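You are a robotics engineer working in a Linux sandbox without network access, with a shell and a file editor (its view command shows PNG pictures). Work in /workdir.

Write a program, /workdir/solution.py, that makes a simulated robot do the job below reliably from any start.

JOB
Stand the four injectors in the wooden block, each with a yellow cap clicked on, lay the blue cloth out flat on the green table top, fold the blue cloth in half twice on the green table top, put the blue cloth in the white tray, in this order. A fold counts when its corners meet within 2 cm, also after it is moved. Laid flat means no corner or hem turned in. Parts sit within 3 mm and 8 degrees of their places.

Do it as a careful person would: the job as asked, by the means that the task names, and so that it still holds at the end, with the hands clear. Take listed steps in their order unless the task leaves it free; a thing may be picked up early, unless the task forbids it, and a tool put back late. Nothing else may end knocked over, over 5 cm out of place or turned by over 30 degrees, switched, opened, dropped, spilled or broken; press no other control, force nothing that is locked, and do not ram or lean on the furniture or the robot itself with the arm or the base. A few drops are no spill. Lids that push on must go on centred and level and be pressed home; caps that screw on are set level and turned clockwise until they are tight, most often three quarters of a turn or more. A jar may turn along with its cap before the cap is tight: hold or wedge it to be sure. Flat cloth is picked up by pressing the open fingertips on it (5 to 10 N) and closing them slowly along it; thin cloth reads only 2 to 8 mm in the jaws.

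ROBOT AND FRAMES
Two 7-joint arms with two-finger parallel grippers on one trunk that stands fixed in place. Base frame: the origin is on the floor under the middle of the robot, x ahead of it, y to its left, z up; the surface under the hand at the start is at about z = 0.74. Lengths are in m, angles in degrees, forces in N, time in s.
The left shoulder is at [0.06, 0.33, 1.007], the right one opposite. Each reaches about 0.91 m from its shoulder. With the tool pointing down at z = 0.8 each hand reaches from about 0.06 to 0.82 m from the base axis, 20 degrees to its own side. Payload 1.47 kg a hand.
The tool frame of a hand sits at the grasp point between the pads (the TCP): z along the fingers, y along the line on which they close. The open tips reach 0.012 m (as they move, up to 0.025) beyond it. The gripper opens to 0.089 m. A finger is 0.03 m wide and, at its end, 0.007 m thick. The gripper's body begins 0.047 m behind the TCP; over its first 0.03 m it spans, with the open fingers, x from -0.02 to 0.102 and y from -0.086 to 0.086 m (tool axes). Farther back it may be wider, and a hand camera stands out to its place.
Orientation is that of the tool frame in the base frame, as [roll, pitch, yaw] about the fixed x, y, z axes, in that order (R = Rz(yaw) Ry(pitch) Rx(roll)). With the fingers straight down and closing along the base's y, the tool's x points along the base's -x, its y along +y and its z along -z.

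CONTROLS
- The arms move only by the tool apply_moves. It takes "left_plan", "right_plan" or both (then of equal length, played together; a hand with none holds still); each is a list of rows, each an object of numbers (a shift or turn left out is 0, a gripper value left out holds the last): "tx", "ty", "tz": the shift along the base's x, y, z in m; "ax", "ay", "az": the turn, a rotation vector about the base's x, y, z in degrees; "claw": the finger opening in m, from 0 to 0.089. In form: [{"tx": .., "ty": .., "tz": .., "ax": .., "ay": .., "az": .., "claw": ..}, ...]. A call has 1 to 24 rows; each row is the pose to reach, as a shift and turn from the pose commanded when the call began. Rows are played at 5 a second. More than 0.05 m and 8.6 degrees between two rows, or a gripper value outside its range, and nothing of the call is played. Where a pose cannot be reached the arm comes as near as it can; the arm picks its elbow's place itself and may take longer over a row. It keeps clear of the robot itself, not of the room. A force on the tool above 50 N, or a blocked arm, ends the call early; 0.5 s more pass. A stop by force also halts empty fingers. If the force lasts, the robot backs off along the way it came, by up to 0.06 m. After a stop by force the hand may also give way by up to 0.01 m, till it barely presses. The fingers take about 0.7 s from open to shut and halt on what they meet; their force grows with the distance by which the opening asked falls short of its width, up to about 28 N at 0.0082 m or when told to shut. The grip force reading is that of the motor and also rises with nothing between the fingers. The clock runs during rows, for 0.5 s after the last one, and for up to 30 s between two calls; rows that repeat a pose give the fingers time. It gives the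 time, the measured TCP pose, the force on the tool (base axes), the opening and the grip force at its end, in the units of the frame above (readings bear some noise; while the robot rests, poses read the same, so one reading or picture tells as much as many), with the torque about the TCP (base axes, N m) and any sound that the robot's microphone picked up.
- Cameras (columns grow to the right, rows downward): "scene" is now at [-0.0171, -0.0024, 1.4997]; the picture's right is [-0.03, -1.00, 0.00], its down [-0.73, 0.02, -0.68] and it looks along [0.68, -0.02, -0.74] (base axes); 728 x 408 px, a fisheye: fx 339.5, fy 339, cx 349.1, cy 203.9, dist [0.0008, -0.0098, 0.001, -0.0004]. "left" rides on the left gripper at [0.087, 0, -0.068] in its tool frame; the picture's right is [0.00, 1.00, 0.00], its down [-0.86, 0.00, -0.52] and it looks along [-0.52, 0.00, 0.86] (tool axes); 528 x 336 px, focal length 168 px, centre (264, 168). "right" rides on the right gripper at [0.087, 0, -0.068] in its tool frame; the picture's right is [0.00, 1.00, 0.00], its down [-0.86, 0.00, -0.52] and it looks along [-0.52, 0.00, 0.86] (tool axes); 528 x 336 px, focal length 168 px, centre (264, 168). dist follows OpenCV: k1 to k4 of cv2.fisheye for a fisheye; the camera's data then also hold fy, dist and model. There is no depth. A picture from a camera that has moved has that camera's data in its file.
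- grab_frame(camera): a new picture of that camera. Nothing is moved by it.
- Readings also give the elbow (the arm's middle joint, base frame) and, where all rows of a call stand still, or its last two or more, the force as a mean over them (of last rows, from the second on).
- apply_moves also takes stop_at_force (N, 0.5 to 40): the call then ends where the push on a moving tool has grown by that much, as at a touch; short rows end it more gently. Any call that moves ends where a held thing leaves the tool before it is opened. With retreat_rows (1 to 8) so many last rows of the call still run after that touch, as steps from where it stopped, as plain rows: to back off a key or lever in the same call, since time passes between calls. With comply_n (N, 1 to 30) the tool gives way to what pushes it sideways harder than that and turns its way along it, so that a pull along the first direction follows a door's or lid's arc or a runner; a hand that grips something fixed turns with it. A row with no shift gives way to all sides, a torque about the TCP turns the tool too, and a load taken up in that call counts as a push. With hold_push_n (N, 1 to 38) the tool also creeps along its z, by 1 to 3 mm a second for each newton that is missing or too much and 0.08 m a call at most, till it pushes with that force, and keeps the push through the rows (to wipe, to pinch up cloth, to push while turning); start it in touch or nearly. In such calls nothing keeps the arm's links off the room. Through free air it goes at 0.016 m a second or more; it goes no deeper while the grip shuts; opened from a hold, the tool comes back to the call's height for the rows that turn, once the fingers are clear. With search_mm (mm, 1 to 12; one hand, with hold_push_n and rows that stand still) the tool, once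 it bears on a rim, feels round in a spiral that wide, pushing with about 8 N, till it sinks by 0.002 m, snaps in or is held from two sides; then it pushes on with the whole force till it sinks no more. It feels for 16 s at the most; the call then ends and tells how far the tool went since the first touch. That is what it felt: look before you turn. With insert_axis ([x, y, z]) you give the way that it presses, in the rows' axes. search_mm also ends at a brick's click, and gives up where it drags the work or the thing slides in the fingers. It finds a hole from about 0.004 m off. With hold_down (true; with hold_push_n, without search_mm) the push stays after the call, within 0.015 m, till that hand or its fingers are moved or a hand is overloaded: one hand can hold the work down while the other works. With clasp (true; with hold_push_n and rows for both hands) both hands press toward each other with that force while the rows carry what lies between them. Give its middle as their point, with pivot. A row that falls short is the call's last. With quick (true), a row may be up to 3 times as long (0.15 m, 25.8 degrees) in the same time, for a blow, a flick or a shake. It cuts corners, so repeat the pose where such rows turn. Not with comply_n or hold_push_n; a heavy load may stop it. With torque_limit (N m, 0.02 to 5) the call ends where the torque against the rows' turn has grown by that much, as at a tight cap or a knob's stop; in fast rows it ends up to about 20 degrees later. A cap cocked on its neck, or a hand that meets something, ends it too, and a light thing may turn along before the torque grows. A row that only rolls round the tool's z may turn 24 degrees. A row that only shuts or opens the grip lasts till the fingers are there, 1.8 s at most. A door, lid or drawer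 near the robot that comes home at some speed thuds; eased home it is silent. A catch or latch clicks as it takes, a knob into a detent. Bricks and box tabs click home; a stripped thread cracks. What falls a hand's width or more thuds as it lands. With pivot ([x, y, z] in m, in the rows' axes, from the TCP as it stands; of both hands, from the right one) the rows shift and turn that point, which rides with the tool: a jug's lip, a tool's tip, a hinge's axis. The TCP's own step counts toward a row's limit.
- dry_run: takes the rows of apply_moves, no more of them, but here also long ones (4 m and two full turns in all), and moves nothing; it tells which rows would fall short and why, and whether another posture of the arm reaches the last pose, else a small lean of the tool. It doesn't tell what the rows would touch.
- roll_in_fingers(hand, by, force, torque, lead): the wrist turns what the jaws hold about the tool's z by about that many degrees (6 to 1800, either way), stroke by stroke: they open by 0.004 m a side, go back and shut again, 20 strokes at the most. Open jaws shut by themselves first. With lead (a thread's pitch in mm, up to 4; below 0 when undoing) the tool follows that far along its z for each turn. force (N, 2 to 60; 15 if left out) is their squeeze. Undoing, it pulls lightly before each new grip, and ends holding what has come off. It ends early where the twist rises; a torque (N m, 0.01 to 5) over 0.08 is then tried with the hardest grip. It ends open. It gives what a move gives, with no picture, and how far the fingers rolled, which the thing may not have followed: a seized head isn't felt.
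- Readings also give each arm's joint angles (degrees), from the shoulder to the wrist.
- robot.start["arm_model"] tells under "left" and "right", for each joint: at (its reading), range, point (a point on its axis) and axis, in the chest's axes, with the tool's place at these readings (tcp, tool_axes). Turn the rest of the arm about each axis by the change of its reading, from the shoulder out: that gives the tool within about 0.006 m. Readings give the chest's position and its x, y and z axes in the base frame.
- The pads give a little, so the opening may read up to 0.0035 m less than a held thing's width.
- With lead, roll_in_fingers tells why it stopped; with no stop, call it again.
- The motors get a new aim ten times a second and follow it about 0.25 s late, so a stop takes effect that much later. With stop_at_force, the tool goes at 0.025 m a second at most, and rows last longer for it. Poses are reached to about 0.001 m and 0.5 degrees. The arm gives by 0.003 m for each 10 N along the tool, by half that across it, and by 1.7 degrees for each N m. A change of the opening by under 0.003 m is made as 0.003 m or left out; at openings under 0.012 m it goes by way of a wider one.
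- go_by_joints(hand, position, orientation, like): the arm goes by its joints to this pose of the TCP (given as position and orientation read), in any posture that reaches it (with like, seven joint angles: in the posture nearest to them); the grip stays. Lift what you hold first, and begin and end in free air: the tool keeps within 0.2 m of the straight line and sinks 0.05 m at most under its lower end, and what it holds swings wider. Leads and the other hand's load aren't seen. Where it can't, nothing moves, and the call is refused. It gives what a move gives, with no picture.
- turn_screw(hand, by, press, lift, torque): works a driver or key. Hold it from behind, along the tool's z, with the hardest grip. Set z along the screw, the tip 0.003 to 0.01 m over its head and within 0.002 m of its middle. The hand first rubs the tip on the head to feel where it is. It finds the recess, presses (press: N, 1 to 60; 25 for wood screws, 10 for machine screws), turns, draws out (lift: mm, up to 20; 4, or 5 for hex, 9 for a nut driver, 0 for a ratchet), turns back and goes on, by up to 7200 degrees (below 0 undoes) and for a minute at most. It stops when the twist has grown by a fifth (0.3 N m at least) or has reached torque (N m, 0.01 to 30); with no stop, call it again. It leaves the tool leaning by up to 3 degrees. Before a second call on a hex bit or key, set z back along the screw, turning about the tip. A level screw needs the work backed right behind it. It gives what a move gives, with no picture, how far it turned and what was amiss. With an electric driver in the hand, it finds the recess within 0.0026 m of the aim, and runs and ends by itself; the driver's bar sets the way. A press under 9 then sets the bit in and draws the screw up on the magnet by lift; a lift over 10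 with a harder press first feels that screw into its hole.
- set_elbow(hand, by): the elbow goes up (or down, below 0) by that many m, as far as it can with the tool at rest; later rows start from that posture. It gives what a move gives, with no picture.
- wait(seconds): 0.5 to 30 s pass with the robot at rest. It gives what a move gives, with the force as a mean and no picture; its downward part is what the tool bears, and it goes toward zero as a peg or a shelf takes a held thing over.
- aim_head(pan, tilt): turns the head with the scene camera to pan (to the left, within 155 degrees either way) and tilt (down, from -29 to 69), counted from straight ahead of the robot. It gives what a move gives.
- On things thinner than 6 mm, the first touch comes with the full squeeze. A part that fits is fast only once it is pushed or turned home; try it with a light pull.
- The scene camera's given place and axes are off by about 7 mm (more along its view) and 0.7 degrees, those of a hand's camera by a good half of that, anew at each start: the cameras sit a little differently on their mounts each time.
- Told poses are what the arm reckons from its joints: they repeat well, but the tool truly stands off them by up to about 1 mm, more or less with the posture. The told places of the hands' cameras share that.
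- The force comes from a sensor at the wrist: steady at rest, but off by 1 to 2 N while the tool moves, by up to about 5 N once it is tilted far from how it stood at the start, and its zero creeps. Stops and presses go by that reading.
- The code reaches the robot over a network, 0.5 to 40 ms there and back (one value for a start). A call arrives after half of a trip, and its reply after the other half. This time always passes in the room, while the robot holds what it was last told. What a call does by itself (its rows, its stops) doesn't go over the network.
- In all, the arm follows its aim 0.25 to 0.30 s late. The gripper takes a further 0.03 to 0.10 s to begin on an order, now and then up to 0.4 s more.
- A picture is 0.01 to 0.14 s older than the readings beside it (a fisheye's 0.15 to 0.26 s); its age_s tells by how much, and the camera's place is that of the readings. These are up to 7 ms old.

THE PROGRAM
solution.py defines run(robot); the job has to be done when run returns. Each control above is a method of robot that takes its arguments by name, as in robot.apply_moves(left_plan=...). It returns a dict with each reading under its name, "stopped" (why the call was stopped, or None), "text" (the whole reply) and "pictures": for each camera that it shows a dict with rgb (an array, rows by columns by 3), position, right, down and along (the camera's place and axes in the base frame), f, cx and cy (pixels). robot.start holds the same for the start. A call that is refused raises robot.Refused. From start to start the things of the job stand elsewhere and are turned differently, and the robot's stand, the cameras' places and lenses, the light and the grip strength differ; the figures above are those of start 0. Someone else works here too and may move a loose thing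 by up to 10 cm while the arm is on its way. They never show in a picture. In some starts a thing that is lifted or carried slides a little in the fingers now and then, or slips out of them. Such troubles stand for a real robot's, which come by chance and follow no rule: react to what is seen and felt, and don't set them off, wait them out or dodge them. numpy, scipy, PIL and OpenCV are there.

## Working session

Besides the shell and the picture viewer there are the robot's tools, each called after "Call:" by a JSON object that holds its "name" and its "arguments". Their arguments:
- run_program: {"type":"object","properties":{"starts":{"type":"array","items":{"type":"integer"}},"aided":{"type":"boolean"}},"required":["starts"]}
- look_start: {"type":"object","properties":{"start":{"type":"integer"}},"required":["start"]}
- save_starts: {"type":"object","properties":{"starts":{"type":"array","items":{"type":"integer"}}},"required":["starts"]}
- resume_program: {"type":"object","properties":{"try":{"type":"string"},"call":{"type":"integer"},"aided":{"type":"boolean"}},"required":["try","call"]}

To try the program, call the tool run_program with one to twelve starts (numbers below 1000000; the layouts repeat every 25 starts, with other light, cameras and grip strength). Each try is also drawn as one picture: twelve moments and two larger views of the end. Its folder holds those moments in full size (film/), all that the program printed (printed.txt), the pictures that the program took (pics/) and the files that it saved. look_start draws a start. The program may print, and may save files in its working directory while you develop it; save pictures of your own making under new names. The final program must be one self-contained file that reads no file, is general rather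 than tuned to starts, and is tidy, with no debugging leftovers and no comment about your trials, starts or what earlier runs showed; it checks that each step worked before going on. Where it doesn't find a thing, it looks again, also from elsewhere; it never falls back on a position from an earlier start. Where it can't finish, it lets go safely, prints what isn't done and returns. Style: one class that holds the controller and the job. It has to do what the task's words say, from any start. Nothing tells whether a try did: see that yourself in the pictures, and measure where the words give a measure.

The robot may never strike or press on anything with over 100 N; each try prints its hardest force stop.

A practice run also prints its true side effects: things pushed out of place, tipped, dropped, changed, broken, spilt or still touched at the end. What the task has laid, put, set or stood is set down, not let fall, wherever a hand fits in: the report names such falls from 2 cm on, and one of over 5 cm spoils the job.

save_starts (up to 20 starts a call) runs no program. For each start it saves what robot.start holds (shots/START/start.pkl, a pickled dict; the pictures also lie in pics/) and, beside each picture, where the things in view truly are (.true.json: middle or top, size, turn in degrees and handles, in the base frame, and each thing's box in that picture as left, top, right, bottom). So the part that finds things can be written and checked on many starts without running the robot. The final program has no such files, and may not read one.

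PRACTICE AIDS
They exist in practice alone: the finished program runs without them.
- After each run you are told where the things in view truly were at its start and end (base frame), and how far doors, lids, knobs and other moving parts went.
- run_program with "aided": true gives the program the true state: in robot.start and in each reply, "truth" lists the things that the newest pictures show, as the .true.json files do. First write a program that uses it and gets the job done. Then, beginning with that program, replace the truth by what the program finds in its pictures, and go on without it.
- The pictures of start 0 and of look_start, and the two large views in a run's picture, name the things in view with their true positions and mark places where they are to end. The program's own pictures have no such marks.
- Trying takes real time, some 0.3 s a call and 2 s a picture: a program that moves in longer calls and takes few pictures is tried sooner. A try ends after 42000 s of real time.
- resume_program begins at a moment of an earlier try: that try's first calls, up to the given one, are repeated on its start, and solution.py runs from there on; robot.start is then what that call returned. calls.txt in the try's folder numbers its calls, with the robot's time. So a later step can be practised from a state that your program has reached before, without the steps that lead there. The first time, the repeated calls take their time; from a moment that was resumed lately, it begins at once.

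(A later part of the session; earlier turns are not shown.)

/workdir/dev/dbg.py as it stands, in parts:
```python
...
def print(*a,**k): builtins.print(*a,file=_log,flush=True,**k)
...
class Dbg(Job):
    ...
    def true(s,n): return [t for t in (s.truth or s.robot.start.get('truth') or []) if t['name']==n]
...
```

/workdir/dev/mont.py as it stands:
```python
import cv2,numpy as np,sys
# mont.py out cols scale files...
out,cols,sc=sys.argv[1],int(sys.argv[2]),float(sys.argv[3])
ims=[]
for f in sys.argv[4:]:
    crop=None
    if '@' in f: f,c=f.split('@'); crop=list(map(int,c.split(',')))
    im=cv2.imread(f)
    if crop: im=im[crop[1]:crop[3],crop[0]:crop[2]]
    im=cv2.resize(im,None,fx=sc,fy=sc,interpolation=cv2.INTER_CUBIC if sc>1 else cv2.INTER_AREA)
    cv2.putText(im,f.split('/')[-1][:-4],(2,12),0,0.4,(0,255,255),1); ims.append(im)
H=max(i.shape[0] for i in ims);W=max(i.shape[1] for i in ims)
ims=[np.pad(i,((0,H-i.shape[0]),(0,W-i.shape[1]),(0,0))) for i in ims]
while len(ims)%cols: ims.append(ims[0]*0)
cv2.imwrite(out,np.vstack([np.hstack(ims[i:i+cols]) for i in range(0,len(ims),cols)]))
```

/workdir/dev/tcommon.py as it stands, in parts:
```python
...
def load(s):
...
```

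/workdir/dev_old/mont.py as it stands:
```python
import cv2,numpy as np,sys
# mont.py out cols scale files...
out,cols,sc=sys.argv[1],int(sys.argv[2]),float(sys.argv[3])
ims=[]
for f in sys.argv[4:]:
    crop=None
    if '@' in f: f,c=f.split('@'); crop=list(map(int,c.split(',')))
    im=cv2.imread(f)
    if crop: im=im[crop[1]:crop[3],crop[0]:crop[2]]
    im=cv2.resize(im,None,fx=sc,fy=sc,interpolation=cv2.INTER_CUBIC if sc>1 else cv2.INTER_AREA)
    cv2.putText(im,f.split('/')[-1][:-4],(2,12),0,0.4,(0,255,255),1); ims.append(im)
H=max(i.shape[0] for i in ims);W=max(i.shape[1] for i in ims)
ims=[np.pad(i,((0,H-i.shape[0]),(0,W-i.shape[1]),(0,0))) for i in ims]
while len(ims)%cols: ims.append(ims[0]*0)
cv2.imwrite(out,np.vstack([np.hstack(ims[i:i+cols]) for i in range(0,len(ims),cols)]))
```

```bash
cd /workdir; grep -v '   try' runs/025_start2/log.txt | cut -c1-200 | grep -v '^      cap' | awk 'NR>230' | grep -v '^      inj' | cut -c1-170 | head -120
```

```text
  plan injector [0.4806 0.3236 0.7644] [ 0.1288 -0.9917  0.    ] 186 None
  plan injector [0.5445 0.3937 0.7296] [-0.4856  0.8742  0.0032] 182 None
  plan injector [0.3162 0.4008 0.8449] [-0.0534 -0.1199  0.9914] 131 ('cost 0.63', array([37., 13.,  4.]), array([15., 20.,  0.]), 0.019, array([0.    , 0.    , 0.0159]),
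  refit injector [-0.0015  0.0109 -0.0019] [-0.141   0.2853  0.948 ] mis 0.45 sure 0.00 False
#1037 t=1980 SURVEY 6 views cpu 488.2 block [-106.   54.   50.] 10.4 seated []
  plan injector [0.4811 0.3239 0.7644] [ 0.1407 -0.99    0.    ] 186 None
  plan injector [0.3015 0.4476 0.7975] [ 0.2261 -0.0164  0.974 ] 486 ('cost 1.70', array([103.,   6.,  13.]), array([75., 10., -0.]), 0.026, array([0.    , 0.    , 0.0159
  refit injector [ 0.014  -0.0187 -0.0162] [-0.0011  0.0188  0.9998] mis 0.07 sure 0.00 True
#1071 t=2046 SURVEY 9 views cpu 509.5 block [-106.   53.   50.] 10.4 seated []
  plan injector [0.4815 0.3234 0.7644] [ 0.1547 -0.988   0.    ] 186 None
  plan injector [0.3044 0.4489 0.8025] [ 0.1351 -0.064   0.9888] 123 ('cost 0.61', array([-25.,  29.,   0.]), array([15., 20.,  0.]), 0.019, array([0.    , 0.    , 0.0159
  refit injector [ 0.0025  0.0041 -0.0022] [ 0.0403 -0.1825  0.9824] mis 0.19 sure 0.00 True
  plan injector [0.3069 0.4529 0.8003] [ 0.0403 -0.1825  0.9824] 215 ('cost 0.87', array([88., 10.,  3.]), array([15., 20.,  0.]), 0.019, array([0.    , 0.    , 0.0159]),
  hover [-0.     -0.0132  0.    ] mis 0.49 False
#1109 t=2127 SURVEY 9 views cpu 529.9 block [-107.   53.   50.] 10.3 seated []
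  plan injector [0.4816 0.3233 0.7644] [ 0.1554 -0.9878  0.    ] 186 None
  plan injector [0.3065 0.4467 0.8021] [0.0752 0.026  0.9968] 80 ('cost 0.45', array([19., 25.,  0.]), array([15., 20.,  0.]), 0.019, array([0.    , 0.    , 0.0159]), 0.0
  refit injector [ 0.0033 -0.0038 -0.002 ] [-0.0352  0.1043  0.9939] mis 0.20 sure 0.00 True
  plan injector [0.3098 0.4429 0.8001] [-0.0352  0.1043  0.9939] 217 ('cost 0.84', array([-13.,  17.,  -6.]), array([15., 20.,  0.]), 0.019, array([0.    , 0.    , 0.0189
  hover [0. 0. 0.] mis 9.00 False
  sink 0.024050593952314903 [0.  0.8 0. ] 0.0256
  sink -0.0030494060476851104 [-0.7  1.2  0.6] 0.0252
#1140 t=2198 SURVEY 4 views cpu 536.6 block [-106.   54.   50.] 12.5 seated []
  plan injector [0.4804 0.3245 0.7644] [ 0.1296 -0.9916  0.    ] 186 None
  plan injector [0.309  0.4113 0.8104] [ 0.2392 -0.4497  0.8606] 159 ('cost 1.42', array([114.,  50.,  12.]), array([ 45., -10.,   0.]), 0.019, array([0.    , 0.    , 0.0
  refit injector [ 0.0068  0.0017 -0.0083] [ 0.0076 -0.3712  0.9285] mis 0.38 sure 0.00 False
#1175 t=2270 SURVEY 9 views cpu 554.2 block [-106.   53.   50.] 12.7 seated []
  plan injector [0.4813 0.3237 0.7644] [ 0.1559 -0.9878  0.    ] 186 None
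  plan injector [0.5554 0.4975 0.6982] [-0.0265 -0.9793  0.2006] 180 None
  plan injector [0.3058 0.4467 0.802 ] [ 0.0947 -0.008   0.9955] 93 ('cost 0.52', array([-5., 25.,  0.]), array([15., 20.,  0.]), 0.019, array([0.    , 0.    , 0.0159]), 
  refit injector [ 0.0007  0.0047 -0.0011] [ 0.0285 -0.1687  0.9853] mis 0.26 sure 0.00 False
#1193 t=2306 SURVEY 4 views cpu 560.8 block [-106.   54.   50.] 12.6 seated []
  plan injector [0.4806 0.3242 0.7644] [ 0.1305 -0.9914  0.    ] 186 None
  plan injector [0.3094 0.4099 0.8125] [ 0.235  -0.4521  0.8605] 154 ('cost 1.42', array([113.,  50.,  12.]), array([ 45., -10.,   0.]), 0.019, array([0.    , 0.    , 0.0
  refit injector [ 0.0056  0.0021 -0.0111] [ 0.0404 -0.3399  0.9396] mis 0.38 sure 0.00 False
#1228 t=2378 SURVEY 9 views cpu 578.1 block [-106.   53.   50.] 12.7 seated []
  plan injector [0.4813 0.3238 0.7644] [ 0.1555 -0.9878  0.    ] 186 None
  plan injector [0.5557 0.497  0.6991] [-0.0055 -0.9666  0.2563] 178 None
  plan injector [0.3064 0.4463 0.8011] [0.0897 0.008  0.9959] 118 ('cost 0.62', array([ 5., 25.,  0.]), array([15., 20.,  0.]), 0.019, array([0.    , 0.    , 0.0159]), 0.
  refit injector [ 0.0008 -0.0007 -0.0008] [ 0.0117 -0.0009  0.9999] mis 0.29 sure 0.00 False
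#1246 t=2414 SURVEY 4 views cpu 584.6 block [-106.   54.   50.] 12.5 seated []
  plan injector [0.4806 0.324  0.7644] [ 0.1291 -0.9916  0.    ] 186 None
  plan injector [0.3096 0.4123 0.8098] [ 0.2569 -0.4842  0.8364] 158 ('cost 1.39', array([114.,  47.,  12.]), array([ 45., -10.,   0.]), 0.019, array([0.    , 0.    , 0.0
  refit injector [ 0.0071  0.0005 -0.0068] [ 0.0153 -0.3908  0.9203] mis 0.39 sure 0.00 False
#1280 t=2479 SURVEY 9 views cpu 601.3 block [-106.   54.   50.] 12.6 seated []
  plan injector [0.4815 0.3233 0.7644] [ 0.1578 -0.9875  0.    ] 186 None
  plan injector [0.3062 0.4464 0.8013] [0.0876 0.0021 0.9962] 114 ('cost 0.59', array([ 1., 25.,  0.]), array([15., 20.,  0.]), 0.019, array([0.    , 0.    , 0.0159]), 0.
  refit injector [ 0.0011 -0.001  -0.0012] [0.0063 0.0039 1.    ] mis 0.30 sure 0.00 False
#1304 t=2524 SURVEY 6 views cpu 610.7 block [-106.   54.   50.] 12.6 seated []
  plan injector [0.4807 0.3241 0.7644] [ 0.1368 -0.9906  0.    ] 186 None
  plan injector [0.5169 0.4048 0.7608] [-0.0799  0.5282  0.8453] 163 None
  plan injector [0.3065 0.4498 0.8352] [ 0.3179 -0.0396  0.9473] 102 ('cost 0.68', array([-7., 29., -0.]), array([15., 10., -0.]), 0.019, array([0.    , 0.    , 0.0159]),
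  refit injector [ 0.0016 -0.0033 -0.0319] [ 0.0079 -0.0189  0.9998] mis 0.36 sure 0.00 False
#1338 t=2586 SURVEY 9 views cpu 628.2 block [-106.   54.   50.] 12.6 seated []
  plan injector [0.4814 0.3234 0.7644] [ 0.1548 -0.9879  0.    ] 186 None
  plan injector [0.3032 0.4461 0.8023] [ 0.1598 -0.0089  0.9871] 94 ('cost 0.59', array([-3., 29.,  0.]), array([15., 20.,  0.]), 0.019, array([0.    , 0.    , 0.0159]), 
  refit injector [ 0.0046 -0.0008 -0.002 ] [-0.0099 -0.0016  0.9999] mis 0.30 sure 0.00 False
#1362 t=2631 SURVEY 6 views cpu 637.5 block [-106.   53.   50.] 12.6 seated []
  plan injector [0.4808 0.3241 0.7644] [ 0.1377 -0.9905  0.    ] 186 None
  plan injector [0.5195 0.4071 0.7608] [-0.1306  0.4738  0.8709] 161 None
  plan injector [0.3071 0.4497 0.837 ] [ 0.3168 -0.0348  0.9479] 101 ('cost 0.68', array([-6., 29., -0.]), array([15., 10., -0.]), 0.019, array([0.    , 0.    , 0.0159]),
  refit injector [ 0.0019 -0.0072 -0.0137] [ 0.0452 -0.2161  0.9753] mis 0.39 sure 0.00 False
#1396 t=2693 SURVEY 9 views cpu 656.7 block [-106.   54.   50.] 12.5 seated []
  plan injector [0.4814 0.3234 0.7644] [ 0.1546 -0.988   0.    ] 186 None
  plan injector [0.3027 0.4465 0.8024] [ 0.1726 -0.0091  0.985 ] 97 ('cost 0.60', array([-3., 30., -0.]), array([15., 20.,  0.]), 0.019, array([0.    , 0.    , 0.0159]), 
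  refit injector [ 0.0071 -0.0058 -0.002 ] [-0.0552  0.1262  0.9905] mis 0.29 sure 0.00 False
#1414 t=2729 SURVEY 4 views cpu 661.5 block [-106.   54.   50.] 12.7 seated []
  plan injector [0.4804 0.3241 0.7644] [ 0.1316 -0.9913  0.    ] 186 None
  plan injector [0.3094 0.4116 0.811 ] [ 0.2566 -0.4967  0.8292] 154 ('cost 1.38', array([114.,  46.,  12.]), array([ 45., -10.,   0.]), 0.019, array([0.    , 0.    , 0.0
  refit injector [ 0.0069  0.0015 -0.0077] [ 0.021  -0.4027  0.9151] mis 0.36 sure 0.00 False
#1432 t=2758 SURVEY 4 views cpu 666.1 block [-106.   54.   50.] 12.3 seated ['ib0']
  plan injector [0.4809 0.3235 0.7644] [ 0.1288 -0.9917  0.    ] 186 None
  plan injector [0.3145 0.4137 0.7982] [ 0.071  -0.4073  0.9105] 473 ('cost 1.43', array([100.,   6.,   0.]), array([-30.,  30.,   0.]), 0.019, array([0.    , 0.    , 0.0
  refit injector [ 0.0018 -0.0085  0.0021] [ 0.0318 -0.1677  0.9853] mis 0.30 sure 0.00 False
#1466 t=2824 SURVEY 9 views cpu 684.1 block [-106.   54.   50.] 12.7 seated []
  plan injector [0.4816 0.3234 0.7644] [ 0.1574 -0.9875  0.    ] 186 None
  plan injector [0.3048 0.444  0.8016] [0.1285 0.1072 0.9859] 146 ('cost 0.81', array([ 8., 28., -5.]), array([15., 20.,  0.]), 0.019, array([0.    , 0.    , 0.0189]), 0.
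  refit injector [ 0.0049 -0.0035 -0.0003] [-0.0545  0.1451  0.9879] mis 0.29 sure 0.00 False
#1501 t=2899 SURVEY 9 views cpu 702.5 block [-106.   53.   50.] 12.6 seated []
  plan injector [0.4814 0.3236 0.7644] [ 0.1534 -0.9882  0.    ] 186 None
  plan injector [ 0.5875 -0.0394  0.7524] [0.5987 0.8009 0.    ] 98 ('cost 1.96', array([-127.,  -30.,    0.]), array([-15.,  60.,  -0.]), 0.019, array([0.    , 0.    , 0
  refit injector [-0.001  -0.0006  0.    ] [0.5719 0.8204 0.    ] mis 0.25 sure 0.00 True
  plan injector [ 0.5865 -0.04    0.7524] [0.5719 0.8204 0.    ] 98 ('cost 1.94', array([-125.,  -30.,    0.]), array([-15.,  60.,  -0.]), 0.019, array([0.    , 0.    , 0
  hover [ 0.0004 -0.0032  0.    ] mis 0.31 True
  sink 0.053055738304702005 [-0.6  1.3 -2.9] 0.0228
#1532 t=2957 SURVEY 4 views cpu 707.5 block [-103.   65.   50.] 26.1 seated []
  plan injector [0.481  0.3228 0.7644] [ 0.1272 -0.9919  0.    ] 186 None
  plan injector [0.3128 0.4213 0.799 ] [ 0.105  -0.3979  0.9114] 352 ('cost 1.18', array([92.,  6.,  6.]), array([15., 30., -0.]), 0.019, array([0.    , 0.    , 0.0189]),
  refit injector [ 0.0015 -0.0073  0.0036] [ 0.0365 -0.0983  0.9945] mis 0.27 sure 0.00 False
#1568 t=3032 SURVEY 9 views cpu 726.6 block [-103.   64.   50.] 26.3 seated []
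  plan injector [0.4815 0.3233 0.7644] [ 0.1568 -0.9876  0.    ] 186 None
  plan injector [ 0.5309 -0.0465  0.7524] [-0.645  -0.7641  0.    ] 79 ('cost 1.94', array([ 50., -30.,   0.]), array([-15.,  60.,  -0.]), 0.019, array([0.    , 0.    , 0
  refit injector [0.0005 0.0011 0.    ] [-0.633  -0.7741  0.    ] mis 0.37 sure 0.00 True
  plan injector [ 0.5315 -0.0454  0.7524] [-0.633  -0.7741  0.    ] 79 ('cost 1.94', array([ 51., -30.,   0.]), array([-15.,  60.,  -0.]), 0.019, array([0.    , 0.    , 0
  hover [ 0.0004 -0.0002  0.    ] mis 0.24 True
  #1581 TEXT heard: thud, thud, thud
  #1582 TEXT heard: thud
  sink -0.011544261695297986 [-1.2  2.2 -3.2] 0.022
Traceback (most recent call last):
  File "solution.py", line 1485, in run
    j.stand_injectors(); print('DONE',j.n,j.state['clock'])
    ~~~~~~~~~~~~~~~~~^^
  File "solution.py", line 1433, in stand_injectors
    raise Trouble("not all four injectors stand in the block with their caps clicked on")
<run_path>.Trouble: not all four injectors stand in the block with their caps clicked on
```

View /workdir/runs/025_start2/film.png

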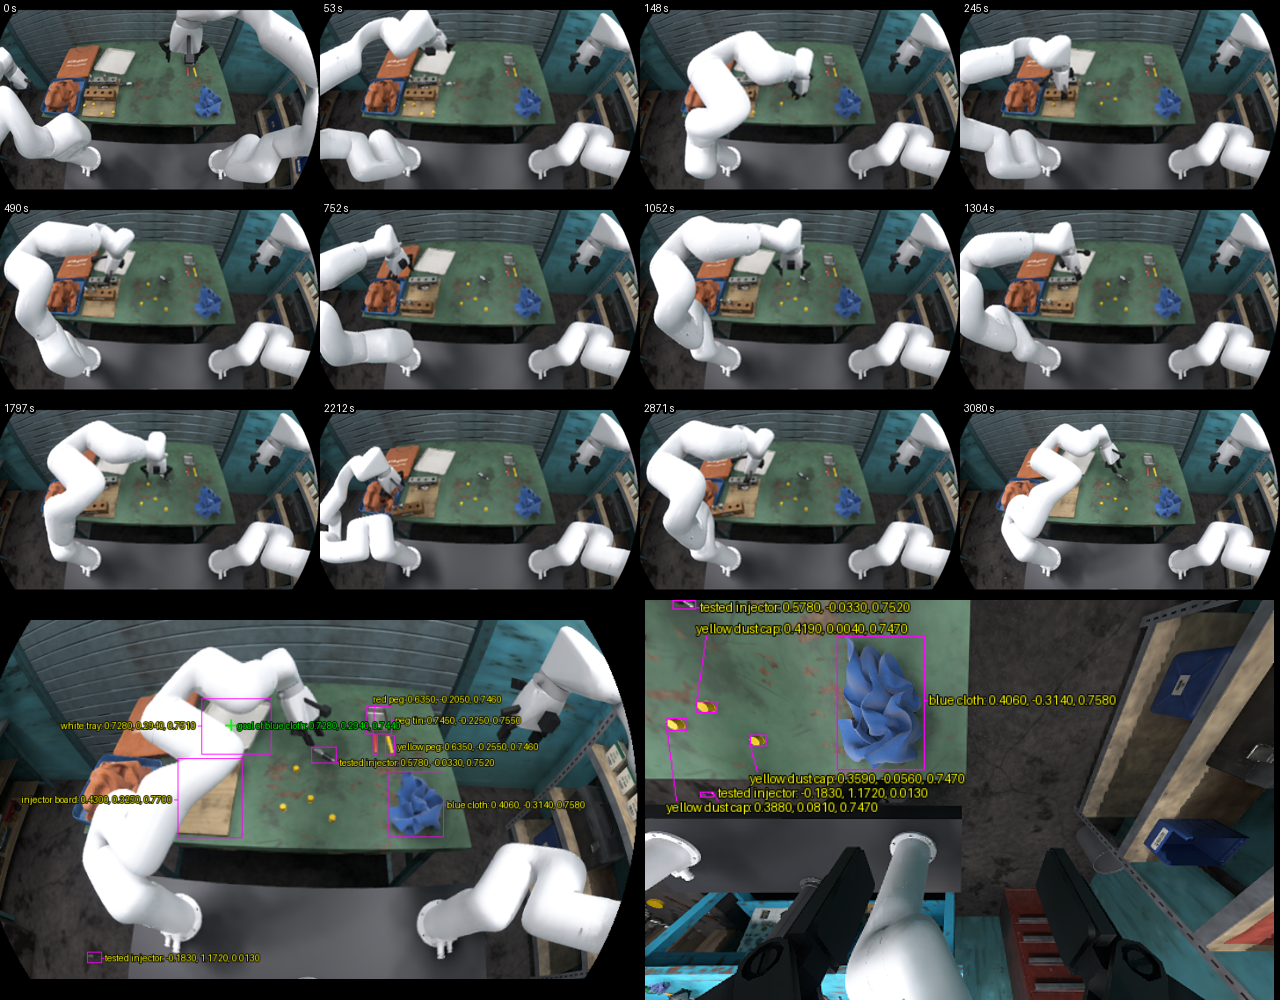

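```bash
cd /workdir; grep -v '   try' runs/025_start2/log.txt | cut -c1-200 | head -100 | grep -v '^      cap' | cut -c1-190; cat dev/t2.py dev/tcommon.py v.sh b.sh
```

```text
cal right [ 0.0014 -0.0021  0.0049 -0.0022 -0.0007  0.0041] 0.00017697009203782033
cal left [ 0.0012 -0.0018  0.0018  0.0011 -0.0061  0.0029] 0.00010037459667983084
{'block': (array([0.422, 0.326, 0.802]), -0.0), 'rack': (array([0.519, 0.326, 0.8  ]), -0.1), 'tray': (array([0.726, 0.296, 0.762]), -13.3), 'basket': (array([0.419, 0.597, 0.785]), 0.1), 'b
#52 t=76 SURVEY 4 views cpu 5.8 block [-7. -0. 50.] -0.1 seated ['ir0', 'ir2']
      inj [52. -1. 12.] [ 0.13 -0.99  0.  ] 0.08 err [-0.  1. -1.] tilt 94
      inj [  92. -147.    0.] [ 0.12 -0.99  0.  ] 0.09 err [-1. -0. -1.] tilt 90
  plan cap [0.3563 0.4155 0.759 ] [0. 0. 1.] 201 ('cost 0.70', array([15., 10., -0.]), array([-30.,  10.,   0.]), 0.0, array([0.    , 0.    , 0.0245]), 0.029, array([0.3881, 0.0809, 0.7473])
  refit cap [ 0.001  -0.0004  0.    ] [0. 0. 1.] mis 0.05 sure 0.15 True
  plan cap [0.3573 0.4151 0.759 ] [0. 0. 1.] 201 ('cost 0.70', array([15., 10., -0.]), array([-30.,  10.,   0.]), 0.0, array([0.    , 0.    , 0.0245]), 0.029, array([0.3881, 0.0809, 0.7473])
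  hover [-0.0004  0.0006  0.    ] mis 0.04 True
#77 t=123 SURVEY 4 views cpu 12.8 block [-8.  1. 50.] 0.0 seated ['ir0', 'ir2']
      inj [51. -1. 12.] [ 0.12 -0.99  0.  ] 0.08 err [-0.  0. -1.] tilt 94
      inj [  92. -146.    0.] [ 0.12 -0.99  0.  ] 0.08 err [-0. -0. -1.] tilt 90
  plan cap [0.3107 0.2948 0.759 ] [0. 0. 1.] 342 ('cost 1.04', array([-15.,  10.,   0.]), array([-45.,  10.,  -0.]), 0.0, array([0.    , 0.    , 0.0245]), 0.029, array([0.4186, 0.0049, 0.747
  refit cap [ 0.0003 -0.0005  0.    ] [0. 0. 1.] mis 0.05 sure 0.18 True
  plan cap [0.311  0.2943 0.759 ] [0. 0. 1.] 341 ('cost 1.04', array([-15.,  10.,   0.]), array([-45.,  10.,  -0.]), 0.0, array([0.    , 0.    , 0.0245]), 0.029, array([0.4186, 0.0049, 0.747
  hover [0.0001 0.     0.    ] mis 0.02 True
#102 t=168 SURVEY 4 views cpu 21.2 block [-7.  0. 50.] 0.1 seated ['ir2']
      inj [51. -1. 12.] [ 0.12 -0.99  0.  ] 0.08 err [-0.  0. -1.] tilt 94
      inj [  92. -146.    0.] [ 0.12 -0.99  0.  ] 0.08 err [-1.  0. -1.] tilt 90
      inj [90. 70. 47.] [0.02 0.01 1.  ] 0.08 err [-1.  1. -3.] tilt 0
  plan cap [0.3675 0.3583 0.759 ] [0. 0. 1.] 187 ('cost 0.67', array([ 0., 10.,  0.]), array([-30.,  10.,  -0.]), 0.0, array([0.005, 0.   , 0.023]), 0.029, array([0.5234, 0.0499, 0.7473]))
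  refit cap [ 0.0008 -0.0001  0.    ] [0. 0. 1.] mis 0.06 sure 0.14 True
  plan cap [0.3682 0.3582 0.759 ] [0. 0. 1.] 187 ('cost 0.67', array([ 0., 10.,  0.]), array([-30.,  10.,  -0.]), 0.0, array([0.005, 0.   , 0.023]), 0.029, array([0.5234, 0.0499, 0.7473]))
  hover [0. 0. 0.] mis 0.00 False
#120 t=200 SURVEY 4 views cpu 27.1 block [-7.  1. 50.] 0.0 seated ['ir0', 'ir2']
      inj [51.  0. 12.] [ 0.12 -0.99  0.  ] 0.08 err [-1.  1. -1.] tilt 94
      inj [  92. -146.    0.] [ 0.12 -0.99  0.  ] 0.09 err [-1. -0. -1.] tilt 90
  plan cap [0.3226 0.2304 0.759 ] [0. 0. 1.] 260 ('cost 0.80', array([-15.,  20.,   0.]), array([-30.,  20.,  -0.]), 0.0, array([0.01 , 0.   , 0.023]), 0.029, array([0.5229, 0.0498, 0.7473])
  refit cap [ 0.0008 -0.0006  0.    ] [0. 0. 1.] mis 0.07 sure 0.31 True
  plan cap [0.3234 0.2298 0.759 ] [0. 0. 1.] 251 ('cost 0.80', array([-15.,  20.,   0.]), array([-30.,  20.,  -0.]), 0.0, array([0.01 , 0.   , 0.023]), 0.029, array([0.5229, 0.0498, 0.7473])
  hover [0.0001 0.0001 0.    ] mis 0.04 True
#161 t=279 SURVEY 9 views cpu 49.8 block [-8. -0. 50.] -0.0 seated []
      inj [51. -2. 12.] [ 0.15 -0.99  0.  ] 0.09 err [ 0.  0. -1.] tilt 94
      inj [  91. -147.    0.] [ 0.12 -0.99  0.  ] 0.09 err [-0.  0. -1.] tilt 90
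      inj [90. 69. 48.] [0.02 0.03 1.  ] 0.14 err [-1.  1. -2.] tilt 0
      inj [ 88. -25.  48.] [0.06 0.04 1.  ] 0.06 err [-3. -1. -2.] tilt 0
  plan injector [0.4805 0.3244 0.7644] [ 0.1458 -0.9893  0.    ] 186 None
  plan injector [0.5207 0.179  0.7524] [ 0.115  -0.9934  0.    ] 3 ('cost 0.50', array([-83.,   0.,  -0.]), array([-127.,    0.,    0.]), 0.019, array([0.    , 0.    , 0.0159]), 0.039, array
  refit injector [ 0.0005 -0.0015  0.    ] [ 0.1242 -0.9923  0.    ] mis 0.10 sure 0.00 True
  plan injector [0.5212 0.1776 0.7524] [ 0.1242 -0.9923  0.    ] 3 ('cost 0.49', array([-83.,   0.,  -0.]), array([53.,  0., -0.]), 0.019, array([0.    , 0.    , 0.0159]), 0.039, array([ 0.5
  hover [0.0002 0.0035 0.    ] mis 0.09 True
#189 t=333 SURVEY 4 views cpu 55.4 block [-8.  0. 50.] 0.1 seated ['ir2']
      inj [ 138. -380.  -13.] [0.44 0.84 0.31] 0.06 err [ -2.   1. -13.] tilt 89
      inj [51. -0. 12.] [ 0.12 -0.99  0.  ] 0.08 err [-0.  0. -1.] tilt 94
      inj [90. 70. 47.] [0.02 0.   1.  ] 0.08 err [-1.  1. -3.] tilt 0
  plan injector [0.4796 0.3245 0.7644] [ 0.1202 -0.9927  0.    ] 186 None
  plan cap [0.3676 0.358  0.759 ] [0. 0. 1.] 542 ('cost 1.63', array([30.,  0.,  0.]), array([-45.,   0.,   0.]), 0.0, array([0.01 , 0.   , 0.023]), 0.029, array([ 0.3585, -0.0551,  0.7473])
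  refit cap [0.0006 0.0001 0.    ] [0. 0. 1.] mis 0.05 sure 0.14 True
  plan cap [0.3682 0.3581 0.759 ] [0. 0. 1.] 538 ('cost 1.63', array([30.,  0.,  0.]), array([-45.,   0.,   0.]), 0.0, array([0.01 , 0.   , 0.023]), 0.029, array([ 0.3585, -0.0551,  0.7473])
  hover [-0.0001  0.0011  0.    ] mis 0.02 True
#214 t=380 SURVEY 4 views cpu 67.3 block [-7.  0. 50.] 0.1 seated ['ir0', 'ir2']
      inj [ 137. -378.  -10.] [0.47 0.84 0.26] 0.06 err [  4.  -2. -10.] tilt 90
      inj [51. -1. 12.] [ 0.12 -0.99  0.  ] 0.08 err [-0.  1. -1.] tilt 94
  plan injector [0.4795 0.3247 0.7644] [ 0.121  -0.9926  0.    ] 186 None
  plan injector [0.5179 0.3949 0.802 ] [0. 0. 1.] 2 ('cost 0.24', array([15.,  0.,  0.]), array([15.,  0.,  0.]), 0.019, array([0.    , 0.    , 0.0159]), 0.039, array([0.4209, 0.3944, 0.804 
  plan injector [0.5179 0.3949 0.802 ] [0. 0. 1.] 2 ('cost 0.24', array([15.,  0.,  0.]), array([15.,  0.,  0.]), 0.019, array([0.    , 0.    , 0.0159]), 0.039, array([0.4209, 0.3944, 0.804 
  sink 0.027311476609403917 [-0.3 -0.5 -1.8] 0.0244
  sink 0.0016114766094039723 [-0.5 -0.2 -1.9] 0.0244
#237 t=433 SURVEY 4 views cpu 70.8 block [-7.  0. 50.] -0.5 seated ['ib0', 'ir2']
      inj [ 137. -379.  -10.] [0.47 0.84 0.27] 0.06 err [  5.  -3. -10.] tilt 90
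      inj [51.  0. 12.] [ 0.13 -0.99  0.  ] 0.08 err [-1.  1. -1.] tilt 94
  plan injector [0.4795 0.325  0.7644] [ 0.1271 -0.9919  0.    ] 186 None
  plan injector [0.5184 0.3024 0.802 ] [0. 0. 1.] 12 ('cost 0.30', array([0., 0., 0.]), array([45.,  0.,  0.]), 0.019, array([0.    , 0.    , 0.0159]), 0.039, array([0.4218, 0.3484, 0.804 ])
  plan injector [0.5184 0.3024 0.802 ] [0. 0. 1.] 12 ('cost 0.30', array([0., 0., 0.]), array([45.,  0.,  0.]), 0.019, array([0.    , 0.    , 0.0159]), 0.039, array([0.4218, 0.3484, 0.804 ])
  sink 0.025611476609403994 [-0.2 -0.4 -2.1] 0.022
  sink 1.1476609403926474e-05 [-0.4 -0.4 -1.7] 0.022
#276 t=518 SURVEY 9 views cpu 89.7 block [-6.  1. 50.] -0.2 seated []
DEBUG=0
exec(open('/workdir/dev/tcommon.py').read())
DEBUG=int(sys.argv[1])
for s in map(int,sys.argv[2:]):
    V,T=load(s); [read_colours(v) for v in V.values()]
    g=lambda n:[t for t in T if t['name']==n]
    t0=time.time(); S=[V['survey_left'],V['survey_right']]; W=[V[k] for k in ('top0','top2','top3','top4','side')]
    sc=Record(table=0.74,boxes={}); sc.edges=table_edges(S,at([0.7,0],0.74))
    B=sc.boxes
    B['block']=find_box(S,'block',at([0.5,0.25],0.802),(0.25,0.3)); b0=B['block']
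    B['rack']=find_box(S,'rack',at(b0.top,0.80),0.15); B['tray']=find_box(S,'tray',at([0.75,0.2],0.762),0.3,range(-44,46,4)); B['basket']=find_box(S,'basket',at([0.5,0.5],0.785),0.25,range(-44,46,4))
    print('==',s,'edge',sc.edges[np.argmin(sc.edges[:,0])],'t %.1f'%(time.time()-t0))
    tr=np.array(g('carrying block')[0]['centre'])
    ref={'block':tr,'rack':tr+[0.098,0,0],'tray':g('white tray')[0]['centre'],'basket':g('laundry tray')[0]['centre']}
    out=lambda k:'%s %s %.1f m%.2f c%.2f'%(k,((B[k].top-ref[k])[:2]*1000).round(1),B[k].yaw,B[k].match,B[k].clearness)
    t0=time.time()
    for k in ('block','rack'): B[k]=find_box(W,k,B[k].top,0.12,range(-30,31,4))
    print('  ',out('block'),out('rack'),'holes',np.array(filled_holes(W,B['block'])),np.array(filled_holes(W,B['rack'])),'t %.1f'%(time.time()-t0))
    r=B['rack']; B['board']=make_box(at(r.top-RACK_ON_BOARD*r.turn[:,0],0.752),r.yaw,SIZES['board'])
    sc.area=(B['board'].top[:2]+[0.02,-0.17],np.array([0.2,0.32]))
    for v in W: prepare(v,sc)
    n=0
    for h,f in zip(holes_of(r),filled_holes(W,r)):
        if f>0.38: n+=1; claim(W,make_thing('injector',h+0.002*UP,UP))
    for kind,name,w in (('injector','tested injector',4-n),('cap','yellow dust cap',4)):
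        F=find_loose(W,sc,kind,w)
        if len(F)<w: print('   MISSING',kind,w-len(F))
        for f in F:
            t=min(g(name),key=lambda t:np.linalg.norm(f.place-t['centre']))
            print('   ',kind[:3],((f.place-t['centre'])*1000).round(1),'tilt %.0f/%d head %.0f/%d'%(np.degrees(np.arccos(f.axis[2])),t['tilt'],bearing(f.axis),t['yaw']),'mis %.2f'%f.misfit,'%.2f'%getattr(f,'sure',0))
    print('   t %.1f'%(time.time()-t0))
    if DEBUG:
        IM=globals().get('IM',[])
        for v in (W[0],W[1],W[3]):
            g=level_grid(at(B['board'].top+[0,-0.02,0],0.765),(0.16,0.16),0.0012)[::-1,::-1]; p=project(v,g)
            IM+=[sample(v.rgb,p)*1.3, np.dstack([sample(v.maps['injector'],p)*255,sample(v.maps['cap'],p)*255,(1-sample(v.telling['injector'],p))*160])]
        tile(IM,6)
import pickle,time,sys,glob
exec(''.join(open(p).read() for p in sorted(glob.glob('/workdir/dev/0[0-9]_*.py'))))
np.set_printoptions(precision=3,suppress=True,linewidth=200)
E=pickle.load(open('/workdir/data/E.pkl','rb'))
def load(s):
    D=pickle.load(open('/workdir/data/d%d.pkl'%s,'rb')); V={}
    for t,p in D.items():
        v=make_view(p,E[s,p['hand']]); V[t]=v
    for h in HANDS:
        c=np.median(np.vstack([v.rgb[is_green(v.rgb)&v.free] for t,v in V.items() if t.startswith('cal_'+h)]),axis=0)
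        for t,v in V.items():
            if D[t]['hand']==h: V[t]=make_view(D[t],E[s,h],np.array([86,110,90],np.float32)/c)
    T={}
    for p in D.values():
        for t in p['truth']: T[(t['name'],tuple(t.get('centre',t.get('top'))))]=t
    return V,list(T.values())
def tile(ims,cols,sc=1,name='/workdir/pics/m.png'):
    ims=[np.clip(i if i.ndim==3 else np.dstack([i]*3),0,255).astype(np.uint8) for i in ims]
    ims=[cv2.resize(i,None,fx=sc,fy=sc,interpolation=cv2.INTER_CUBIC) for i in ims]
    H=max(i.shape[0] for i in ims);W=max(i.shape[1] for i in ims)
    ims=[np.pad(i,((0,H-i.shape[0]),(0,W-i.shape[1]),(0,0))) for i in ims]
    while len(ims)%cols: ims.append(ims[0]*0)
    cv2.imwrite(name,np.vstack([np.hstack(ims[i:i+cols]) for i in range(0,len(ims),cols)])[...,::-1])
#!/bin/bash
# v.sh run n : log + montage of last n pics
cd /workdir; cat runs/$1/log.txt | sed 's/np.float64//g; s/array//g' | cut -c1-230; python3 dev/mont.py pics/m.png ${3:-3} ${4:-1.3} $(ls runs/$1/pics/*.png | tail -$2 | sed 's/\(right\|left\).png$/&@110,0,420,240/; s/scene.png$/&@260,100,570,340/')
#!/bin/bash
cd /workdir; (cat dev/ecommon.py; echo; cat "$@") > /tmp/x.py; python3 dev/build.py /tmp/x.py; python3 -m py_compile solution.py
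```

```bash
cd /workdir; grep -v '   try' runs/025_start2/log.txt | grep -v '^      cap' | awk '/^#786/,/^#1037/' | cut -c1-175 | grep -v '^      inj' | tail -32; sed -n 1,5p runs/025_start2/calls.txt | cut -c1-200; ls shots | head -30 | tr '\n' ' '; ls shots/0 shots/0/pics
```

```text
  plan injector [0.4819 0.3228 0.7644] [ 0.1623 -0.9867  0.    ] 186 None
  plan injector [ 0.5848 -0.0426  0.7524] [0.5816 0.8135 0.    ] 98 ('cost 1.97', array([-126.,  -30.,    0.]), array([-45.,  60.,   0.]), 0.019, array([0.    , 0.    , 0.0219
  refit injector [-0.0007  0.0002  0.    ] [0.5666 0.824  0.    ] mis 0.26 sure 0.00 True
  plan injector [ 0.5841 -0.0424  0.7524] [0.5666 0.824  0.    ] 98 ('cost 1.96', array([-125.,  -30.,    0.]), array([-45.,  60.,   0.]), 0.019, array([0.    , 0.    , 0.0219
  hover [ 0.0008 -0.0031  0.    ] mis 0.31 True
  sink 0.05675573830470204 [-1.   0.7 -3.3] 0.0228
#901 t=1724 SURVEY 4 views cpu 427.9 block [-95.  29.  50.] 5.9 seated []
  plan injector [0.4808 0.3235 0.7644] [ 0.1337 -0.991   0.    ] 186 None
  plan injector [0.5447 0.3948 0.7202] [-0.4722  0.8612  0.1882] 180 None
  plan injector [0.3277 0.4026 0.8744] [-0.0268 -0.317   0.948 ] 122 ('cost 0.67', array([85., 11.,  0.]), array([15., 30., -0.]), 0.019, array([0.    , 0.    , 0.0159]), 0.03
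  refit injector [ 0.0005  0.0117 -0.0326] [ 0.0459 -0.3829  0.9227] mis 0.42 sure 0.00 False
#935 t=1787 SURVEY 9 views cpu 448.4 block [-95.  29.  50.] 5.9 seated []
  plan injector [0.4816 0.3232 0.7644] [ 0.1606 -0.987   0.    ] 186 None
  plan injector [ 0.5713 -0.0543  0.7524] [0.5885 0.8085 0.    ] 98 ('cost 1.95', array([-126.,  -30.,    0.]), array([-30.,  60.,  -0.]), 0.019, array([0.    , 0.    , 0.0219
  refit injector [-0.      0.0006  0.    ] [0.5918 0.8061 0.    ] mis 0.30 sure 0.00 True
  plan injector [ 0.5713 -0.0537  0.7524] [0.5918 0.8061 0.    ] 98 ('cost 1.95', array([-126.,  -30.,    0.]), array([-30.,  60.,  -0.]), 0.019, array([0.    , 0.    , 0.0219
  hover [ 0.0001 -0.0026  0.    ] mis 0.29 True
  sink 0.04565573830470204 [-0.8  0.3 -2.6] 0.022
#982 t=1879 SURVEY 9 views cpu 467.4 block [-98.  43.  50.] 9.9 seated []
  plan injector [0.4815 0.323  0.7644] [ 0.1541 -0.9881  0.    ] 186 None
  plan injector [0.5567 0.5069 0.6898] [ 0.0571 -0.9148  0.3999] 172 None
  plan injector [ 0.5266 -0.0508  0.7524] [-0.6406 -0.7679  0.    ] 78 ('cost 1.95', array([ 50., -30.,   0.]), array([-30.,  60.,  -0.]), 0.019, array([0.    , 0.    , 0.0219
  refit injector [0.0007 0.0019 0.    ] [-0.6541 -0.7564  0.    ] mis 0.37 sure 0.00 True
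  plan injector [ 0.5274 -0.0489  0.7524] [-0.6541 -0.7564  0.    ] 78 ('cost 1.95', array([ 49., -30.,   0.]), array([-30.,  60.,  -0.]), 0.019, array([0.    , 0.    , 0.0219
  hover [ 0.     -0.0015  0.    ] mis 0.23 True
  sink 0.05335573830470197 [-0.3  0.6 -2.1] 0.0232
#1013 t=1941 SURVEY 4 views cpu 474.7 block [-106.   54.   50.] 10.2 seated []
  plan injector [0.4806 0.3236 0.7644] [ 0.1288 -0.9917  0.    ] 186 None
  plan injector [0.5445 0.3937 0.7296] [-0.4856  0.8742  0.0032] 182 None
  plan injector [0.3162 0.4008 0.8449] [-0.0534 -0.1199  0.9914] 131 ('cost 0.63', array([37., 13.,  4.]), array([15., 20.,  0.]), 0.019, array([0.    , 0.    , 0.0159]), 0.03
  refit injector [-0.0015  0.0109 -0.0019] [-0.141   0.2853  0.948 ] mis 0.45 sure 0.00 False
#1037 t=1980 SURVEY 6 views cpu 488.2 block [-106.   54.   50.] 10.4 seated []
1 3.4 s go_by_joints
2 4.1 s apply_moves
3 8.1 s go_by_joints
4 8.8 s apply_moves
5 9.9 s wait
0 1 10 11 12 13 14 2 3 4 5 6 7 8 9 shots/0:
pics
start.pkl

shots/0/pics:
000_left.json
000_left.png
000_left.true.json
000_right.json
000_right.png
000_right.true.json
000_scene.json
000_scene.png
000_scene.true.json
```

```bash
cd /workdir; cat > /tmp/lay.py <<'E'
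import pickle,json,glob,numpy as np
for s in range(15):
    T={}
    try:
        D=pickle.load(open('/workdir/data/d%d.pkl'%s,'rb'))
        for p in D.values():
            for t in p['truth']: T[(t['name'],tuple(t.get('centre',t.get('top'))))]=t
    except Exception:
        for f in glob.glob('/workdir/shots/%d/pics/*.true.json'%s):
            J=json.load(open(f)); J=J if isinstance(J,list) else J.get('things',J)
            for t in J: T[(t['name'],tuple(t.get('centre',t.get('top'))))]=t
    T=list(T.values())
    b=[t for t in T if t['name']=='injector board']
    if not b: print(s,'no board',set(t['name'] for t in T)); continue
    b=np.array(b[0]['centre']); b[2]=0.752
    f=lambda t:'(%d,%d,%d t%d y%d)'%(*((np.array(t['centre'])-b)*1000).round(),t['tilt'],t['yaw'])
    print(s,b[:2],'I',*[f(t) for t in T if t['name']=='tested injector'],'| C',*[f(t).rsplit(' y',1)[0]+')' for t in T if 'cap' in t['name']])
E
python3 /tmp/lay.py
```

```text
0 [0.43  0.425] I (49,15,13 t94 y80) (-78,4,13 t94 y96) (90,-23,50 t0 y-90) (90,-69,50 t0 y-90) | C (-130,30,7 t0) (-116,-138,-5 t180) (-71,76,7 t0) (-106,-52,7 t0)
1 [0.48  0.275] I (90,69,50 t0 y-90) (90,23,50 t0 y-90) (90,-23,50 t0 y-90) (90,-69,50 t0 y-90) | C (48,3,7 t0) (44,98,7 t0) (49,55,7 t0) (-73,80,7 t0)
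2 [0.43  0.325] I (90,69,50 t0 y-90) (50,-1,13 t94 y97) (90,-23,50 t0 y-90) (91,-146,1 t90 y-173) | C (-62,33,7 t0) (-73,90,7 t0) (-119,-31,7 t0) (-107,-95,7 t0)
3 [0.43  0.275] I (95,106,32 t12 y-92) (-76,25,13 t94 y85) (90,-23,50 t0 y-90) (48,-137,1 t90 y-114) | C (-119,31,7 t0) (-150,-28,-3 t90) (-145,109,-4 t89) (-124,-74,7 t0)
4 [0.58  0.375] I (43,12,12 t90 y27) (53,84,12 t90 y-16) (90,-23,50 t0 y-90) (90,-69,50 t0 y-90) | C (-95,69,7 t0) (-121,-132,-5 t180) (97,107,-3 t90) (-93,-136,-5 t180)
5 [0.48  0.275] I (90,69,50 t0 y-90) (90,23,50 t0 y-90) (90,-23,50 t0 y-90) (90,-69,50 t0 y-90) | C (-123,77,7 t0) (-88,48,7 t0) (-122,-24,7 t0) (54,66,7 t0)
6 [0.38  0.275] I (-97,6,13 t94 y1) (90,23,50 t0 y-90) (51,27,13 t94 y-82) (-90,-91,12 t90 y123) | C (-68,58,7 t0) (100,-110,-5 t0) (-143,-72,-4 t90) (-129,94,7 t0)
7 [0.48  0.325] I (46,83,12 t90 y25) (90,23,50 t0 y-90) (90,-23,50 t0 y-90) (90,-69,50 t0 y-90) | C (-119,79,7 t0) (-63,92,7 t0) (-57,15,7 t0) (49,40,7 t0)
8 no board {'tested injector', 'blue cloth', 'green table top', 'yellow dust cap', 'cloth tray', 'laundry tray', 'red peg', 'orange t-shirt', 'yellow peg'}
9 [0.43  0.275] I (90,69,50 t0 y-90) (90,23,50 t0 y-90) (90,-23,50 t0 y-90) (90,-105,33 t0 y-100) | C (-95,69,7 t0) (47,81,7 t0) (-126,-140,-5 t180) (-73,-95,7 t0)
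10 [0.43  0.325] I (-90,-116,0 t90 y80) (49,4,12 t90 y159) (90,-23,50 t0 y-90) (90,-69,50 t0 y-90) | C (-95,69,7 t0) (-125,25,7 t0) (31,92,7 t0) (-99,107,-4 t90)
11 no board {'tested injector', 'blue cloth', 'green table top', 'yellow dust cap', 'cloth tray', 'laundry tray', 'orange t-shirt'}
12 [0.43  0.325] I (90,69,50 t0 y-90) (51,70,12 t90 y-161) (31,20,12 t90 y0) (49,-61,29 t53 y-53) | C (-84,-57,7 t0) (-99,108,-4 t90) (-120,-132,-5 t180) (-58,84,7 t0)
13 no board {'tested injector', 'blue cloth', 'green table top', 'yellow dust cap', 'cloth tray', 'laundry tray', 'orange t-shirt'}
14 [0.48  0.275] I (90,69,50 t0 y-90) (-82,114,1 t93 y-93) (59,0,12 t90 y29) (61,56,12 t90 y-121) | C (-84,45,7 t0) (-128,28,7 t0) (-95,-23,7 t0)
```

```bash
cd /workdir; ls runs/025_start2/pics | wc -l; ls runs/025_start2/pics | sed -n 1,6p; cat runs/025_start2/pics/$(ls runs/025_start2/pics | sed -n 1p) | head -c 600; echo; awk '$1>=222 && $1<=262' runs/025_start2/calls.txt | grep grab | tr '\n' ';'; grep -n grab runs/025_start2/calls.txt | awk -F: '{n++; if ($1>=222 && $1<=262) print n,$1}' | tr '\n' ';'; cat dev/mont.py
```

```text
948
000_left.json
000_left.png
000_right.json
000_right.png
000_scene.json
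000_scene.png
{"position": [0.2122, 0.6517, 1.0763], "right": [0.0003, 1.0, 0.0011], "down": [0.8564, -0.0007, 0.5165], "along": [0.5165, 0.0008, -0.8564], "f": 167.5, "cx": 264.0, "cy": 168.0, "age_s": 0.024}
228 418.9 s grab_frame;231 424.8 s grab_frame;234 429.6 s grab_frame;237 432.9 s grab_frame;251 470.8 s grab_frame;254 473.6 s grab_frame;257 479.5 s grab_frame;260 482.8 s grab_frame;59 228;60 231;61 234;62 237;63 251;64 254;65 257;66 260;import cv2,numpy as np,sys
# mont.py out cols scale files...
out,cols,sc=sys.argv[1],int(sys.argv[2]),float(sys.argv[3])
ims=[]
for f in sys.argv[4:]:
    crop=None
    if '@' in f: f,c=f.split('@'); crop=list(map(int,c.split(',')))
    im=cv2.imread(f)
    if crop: im=im[crop[1]:crop[3],crop[0]:crop[2]]
    im=cv2.resize(im,None,fx=sc,fy=sc,interpolation=cv2.INTER_CUBIC if sc>1 else cv2.INTER_AREA)
    cv2.putText(im,f.split('/')[-1][:-4],(2,12),0,0.4,(0,255,255),1); ims.append(im)
H=max(i.shape[0] for i in ims);W=max(i.shape[1] for i in ims)
ims=[np.pad(i,((0,H-i.shape[0]),(0,W-i.shape[1]),(0,0))) for i in ims]
while len(ims)%cols: ims.append(ims[0]*0)
cv2.imwrite(out,np.vstack([np.hstack(ims[i:i+cols]) for i in range(0,len(ims),cols)]))
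```

```bash
cd /workdir; ls runs/025_start2/pics/*.png | sed -n 60,72p | xargs -n1 basename | tr '\n' ' '; python3 dev/mont.py pics/m.png 2 1.3 $(ls runs/025_start2/pics/*.png | sed -n 62,67p)
```

```text
1121_left.png 1124_left.png 1127_left.png 1130_left.png 1134_left.png 1137_left.png 1140_left.png 1143_left.png 1147_left.png 114_left.png 1150_left.png 1153_left.png 1156_left.png 
```

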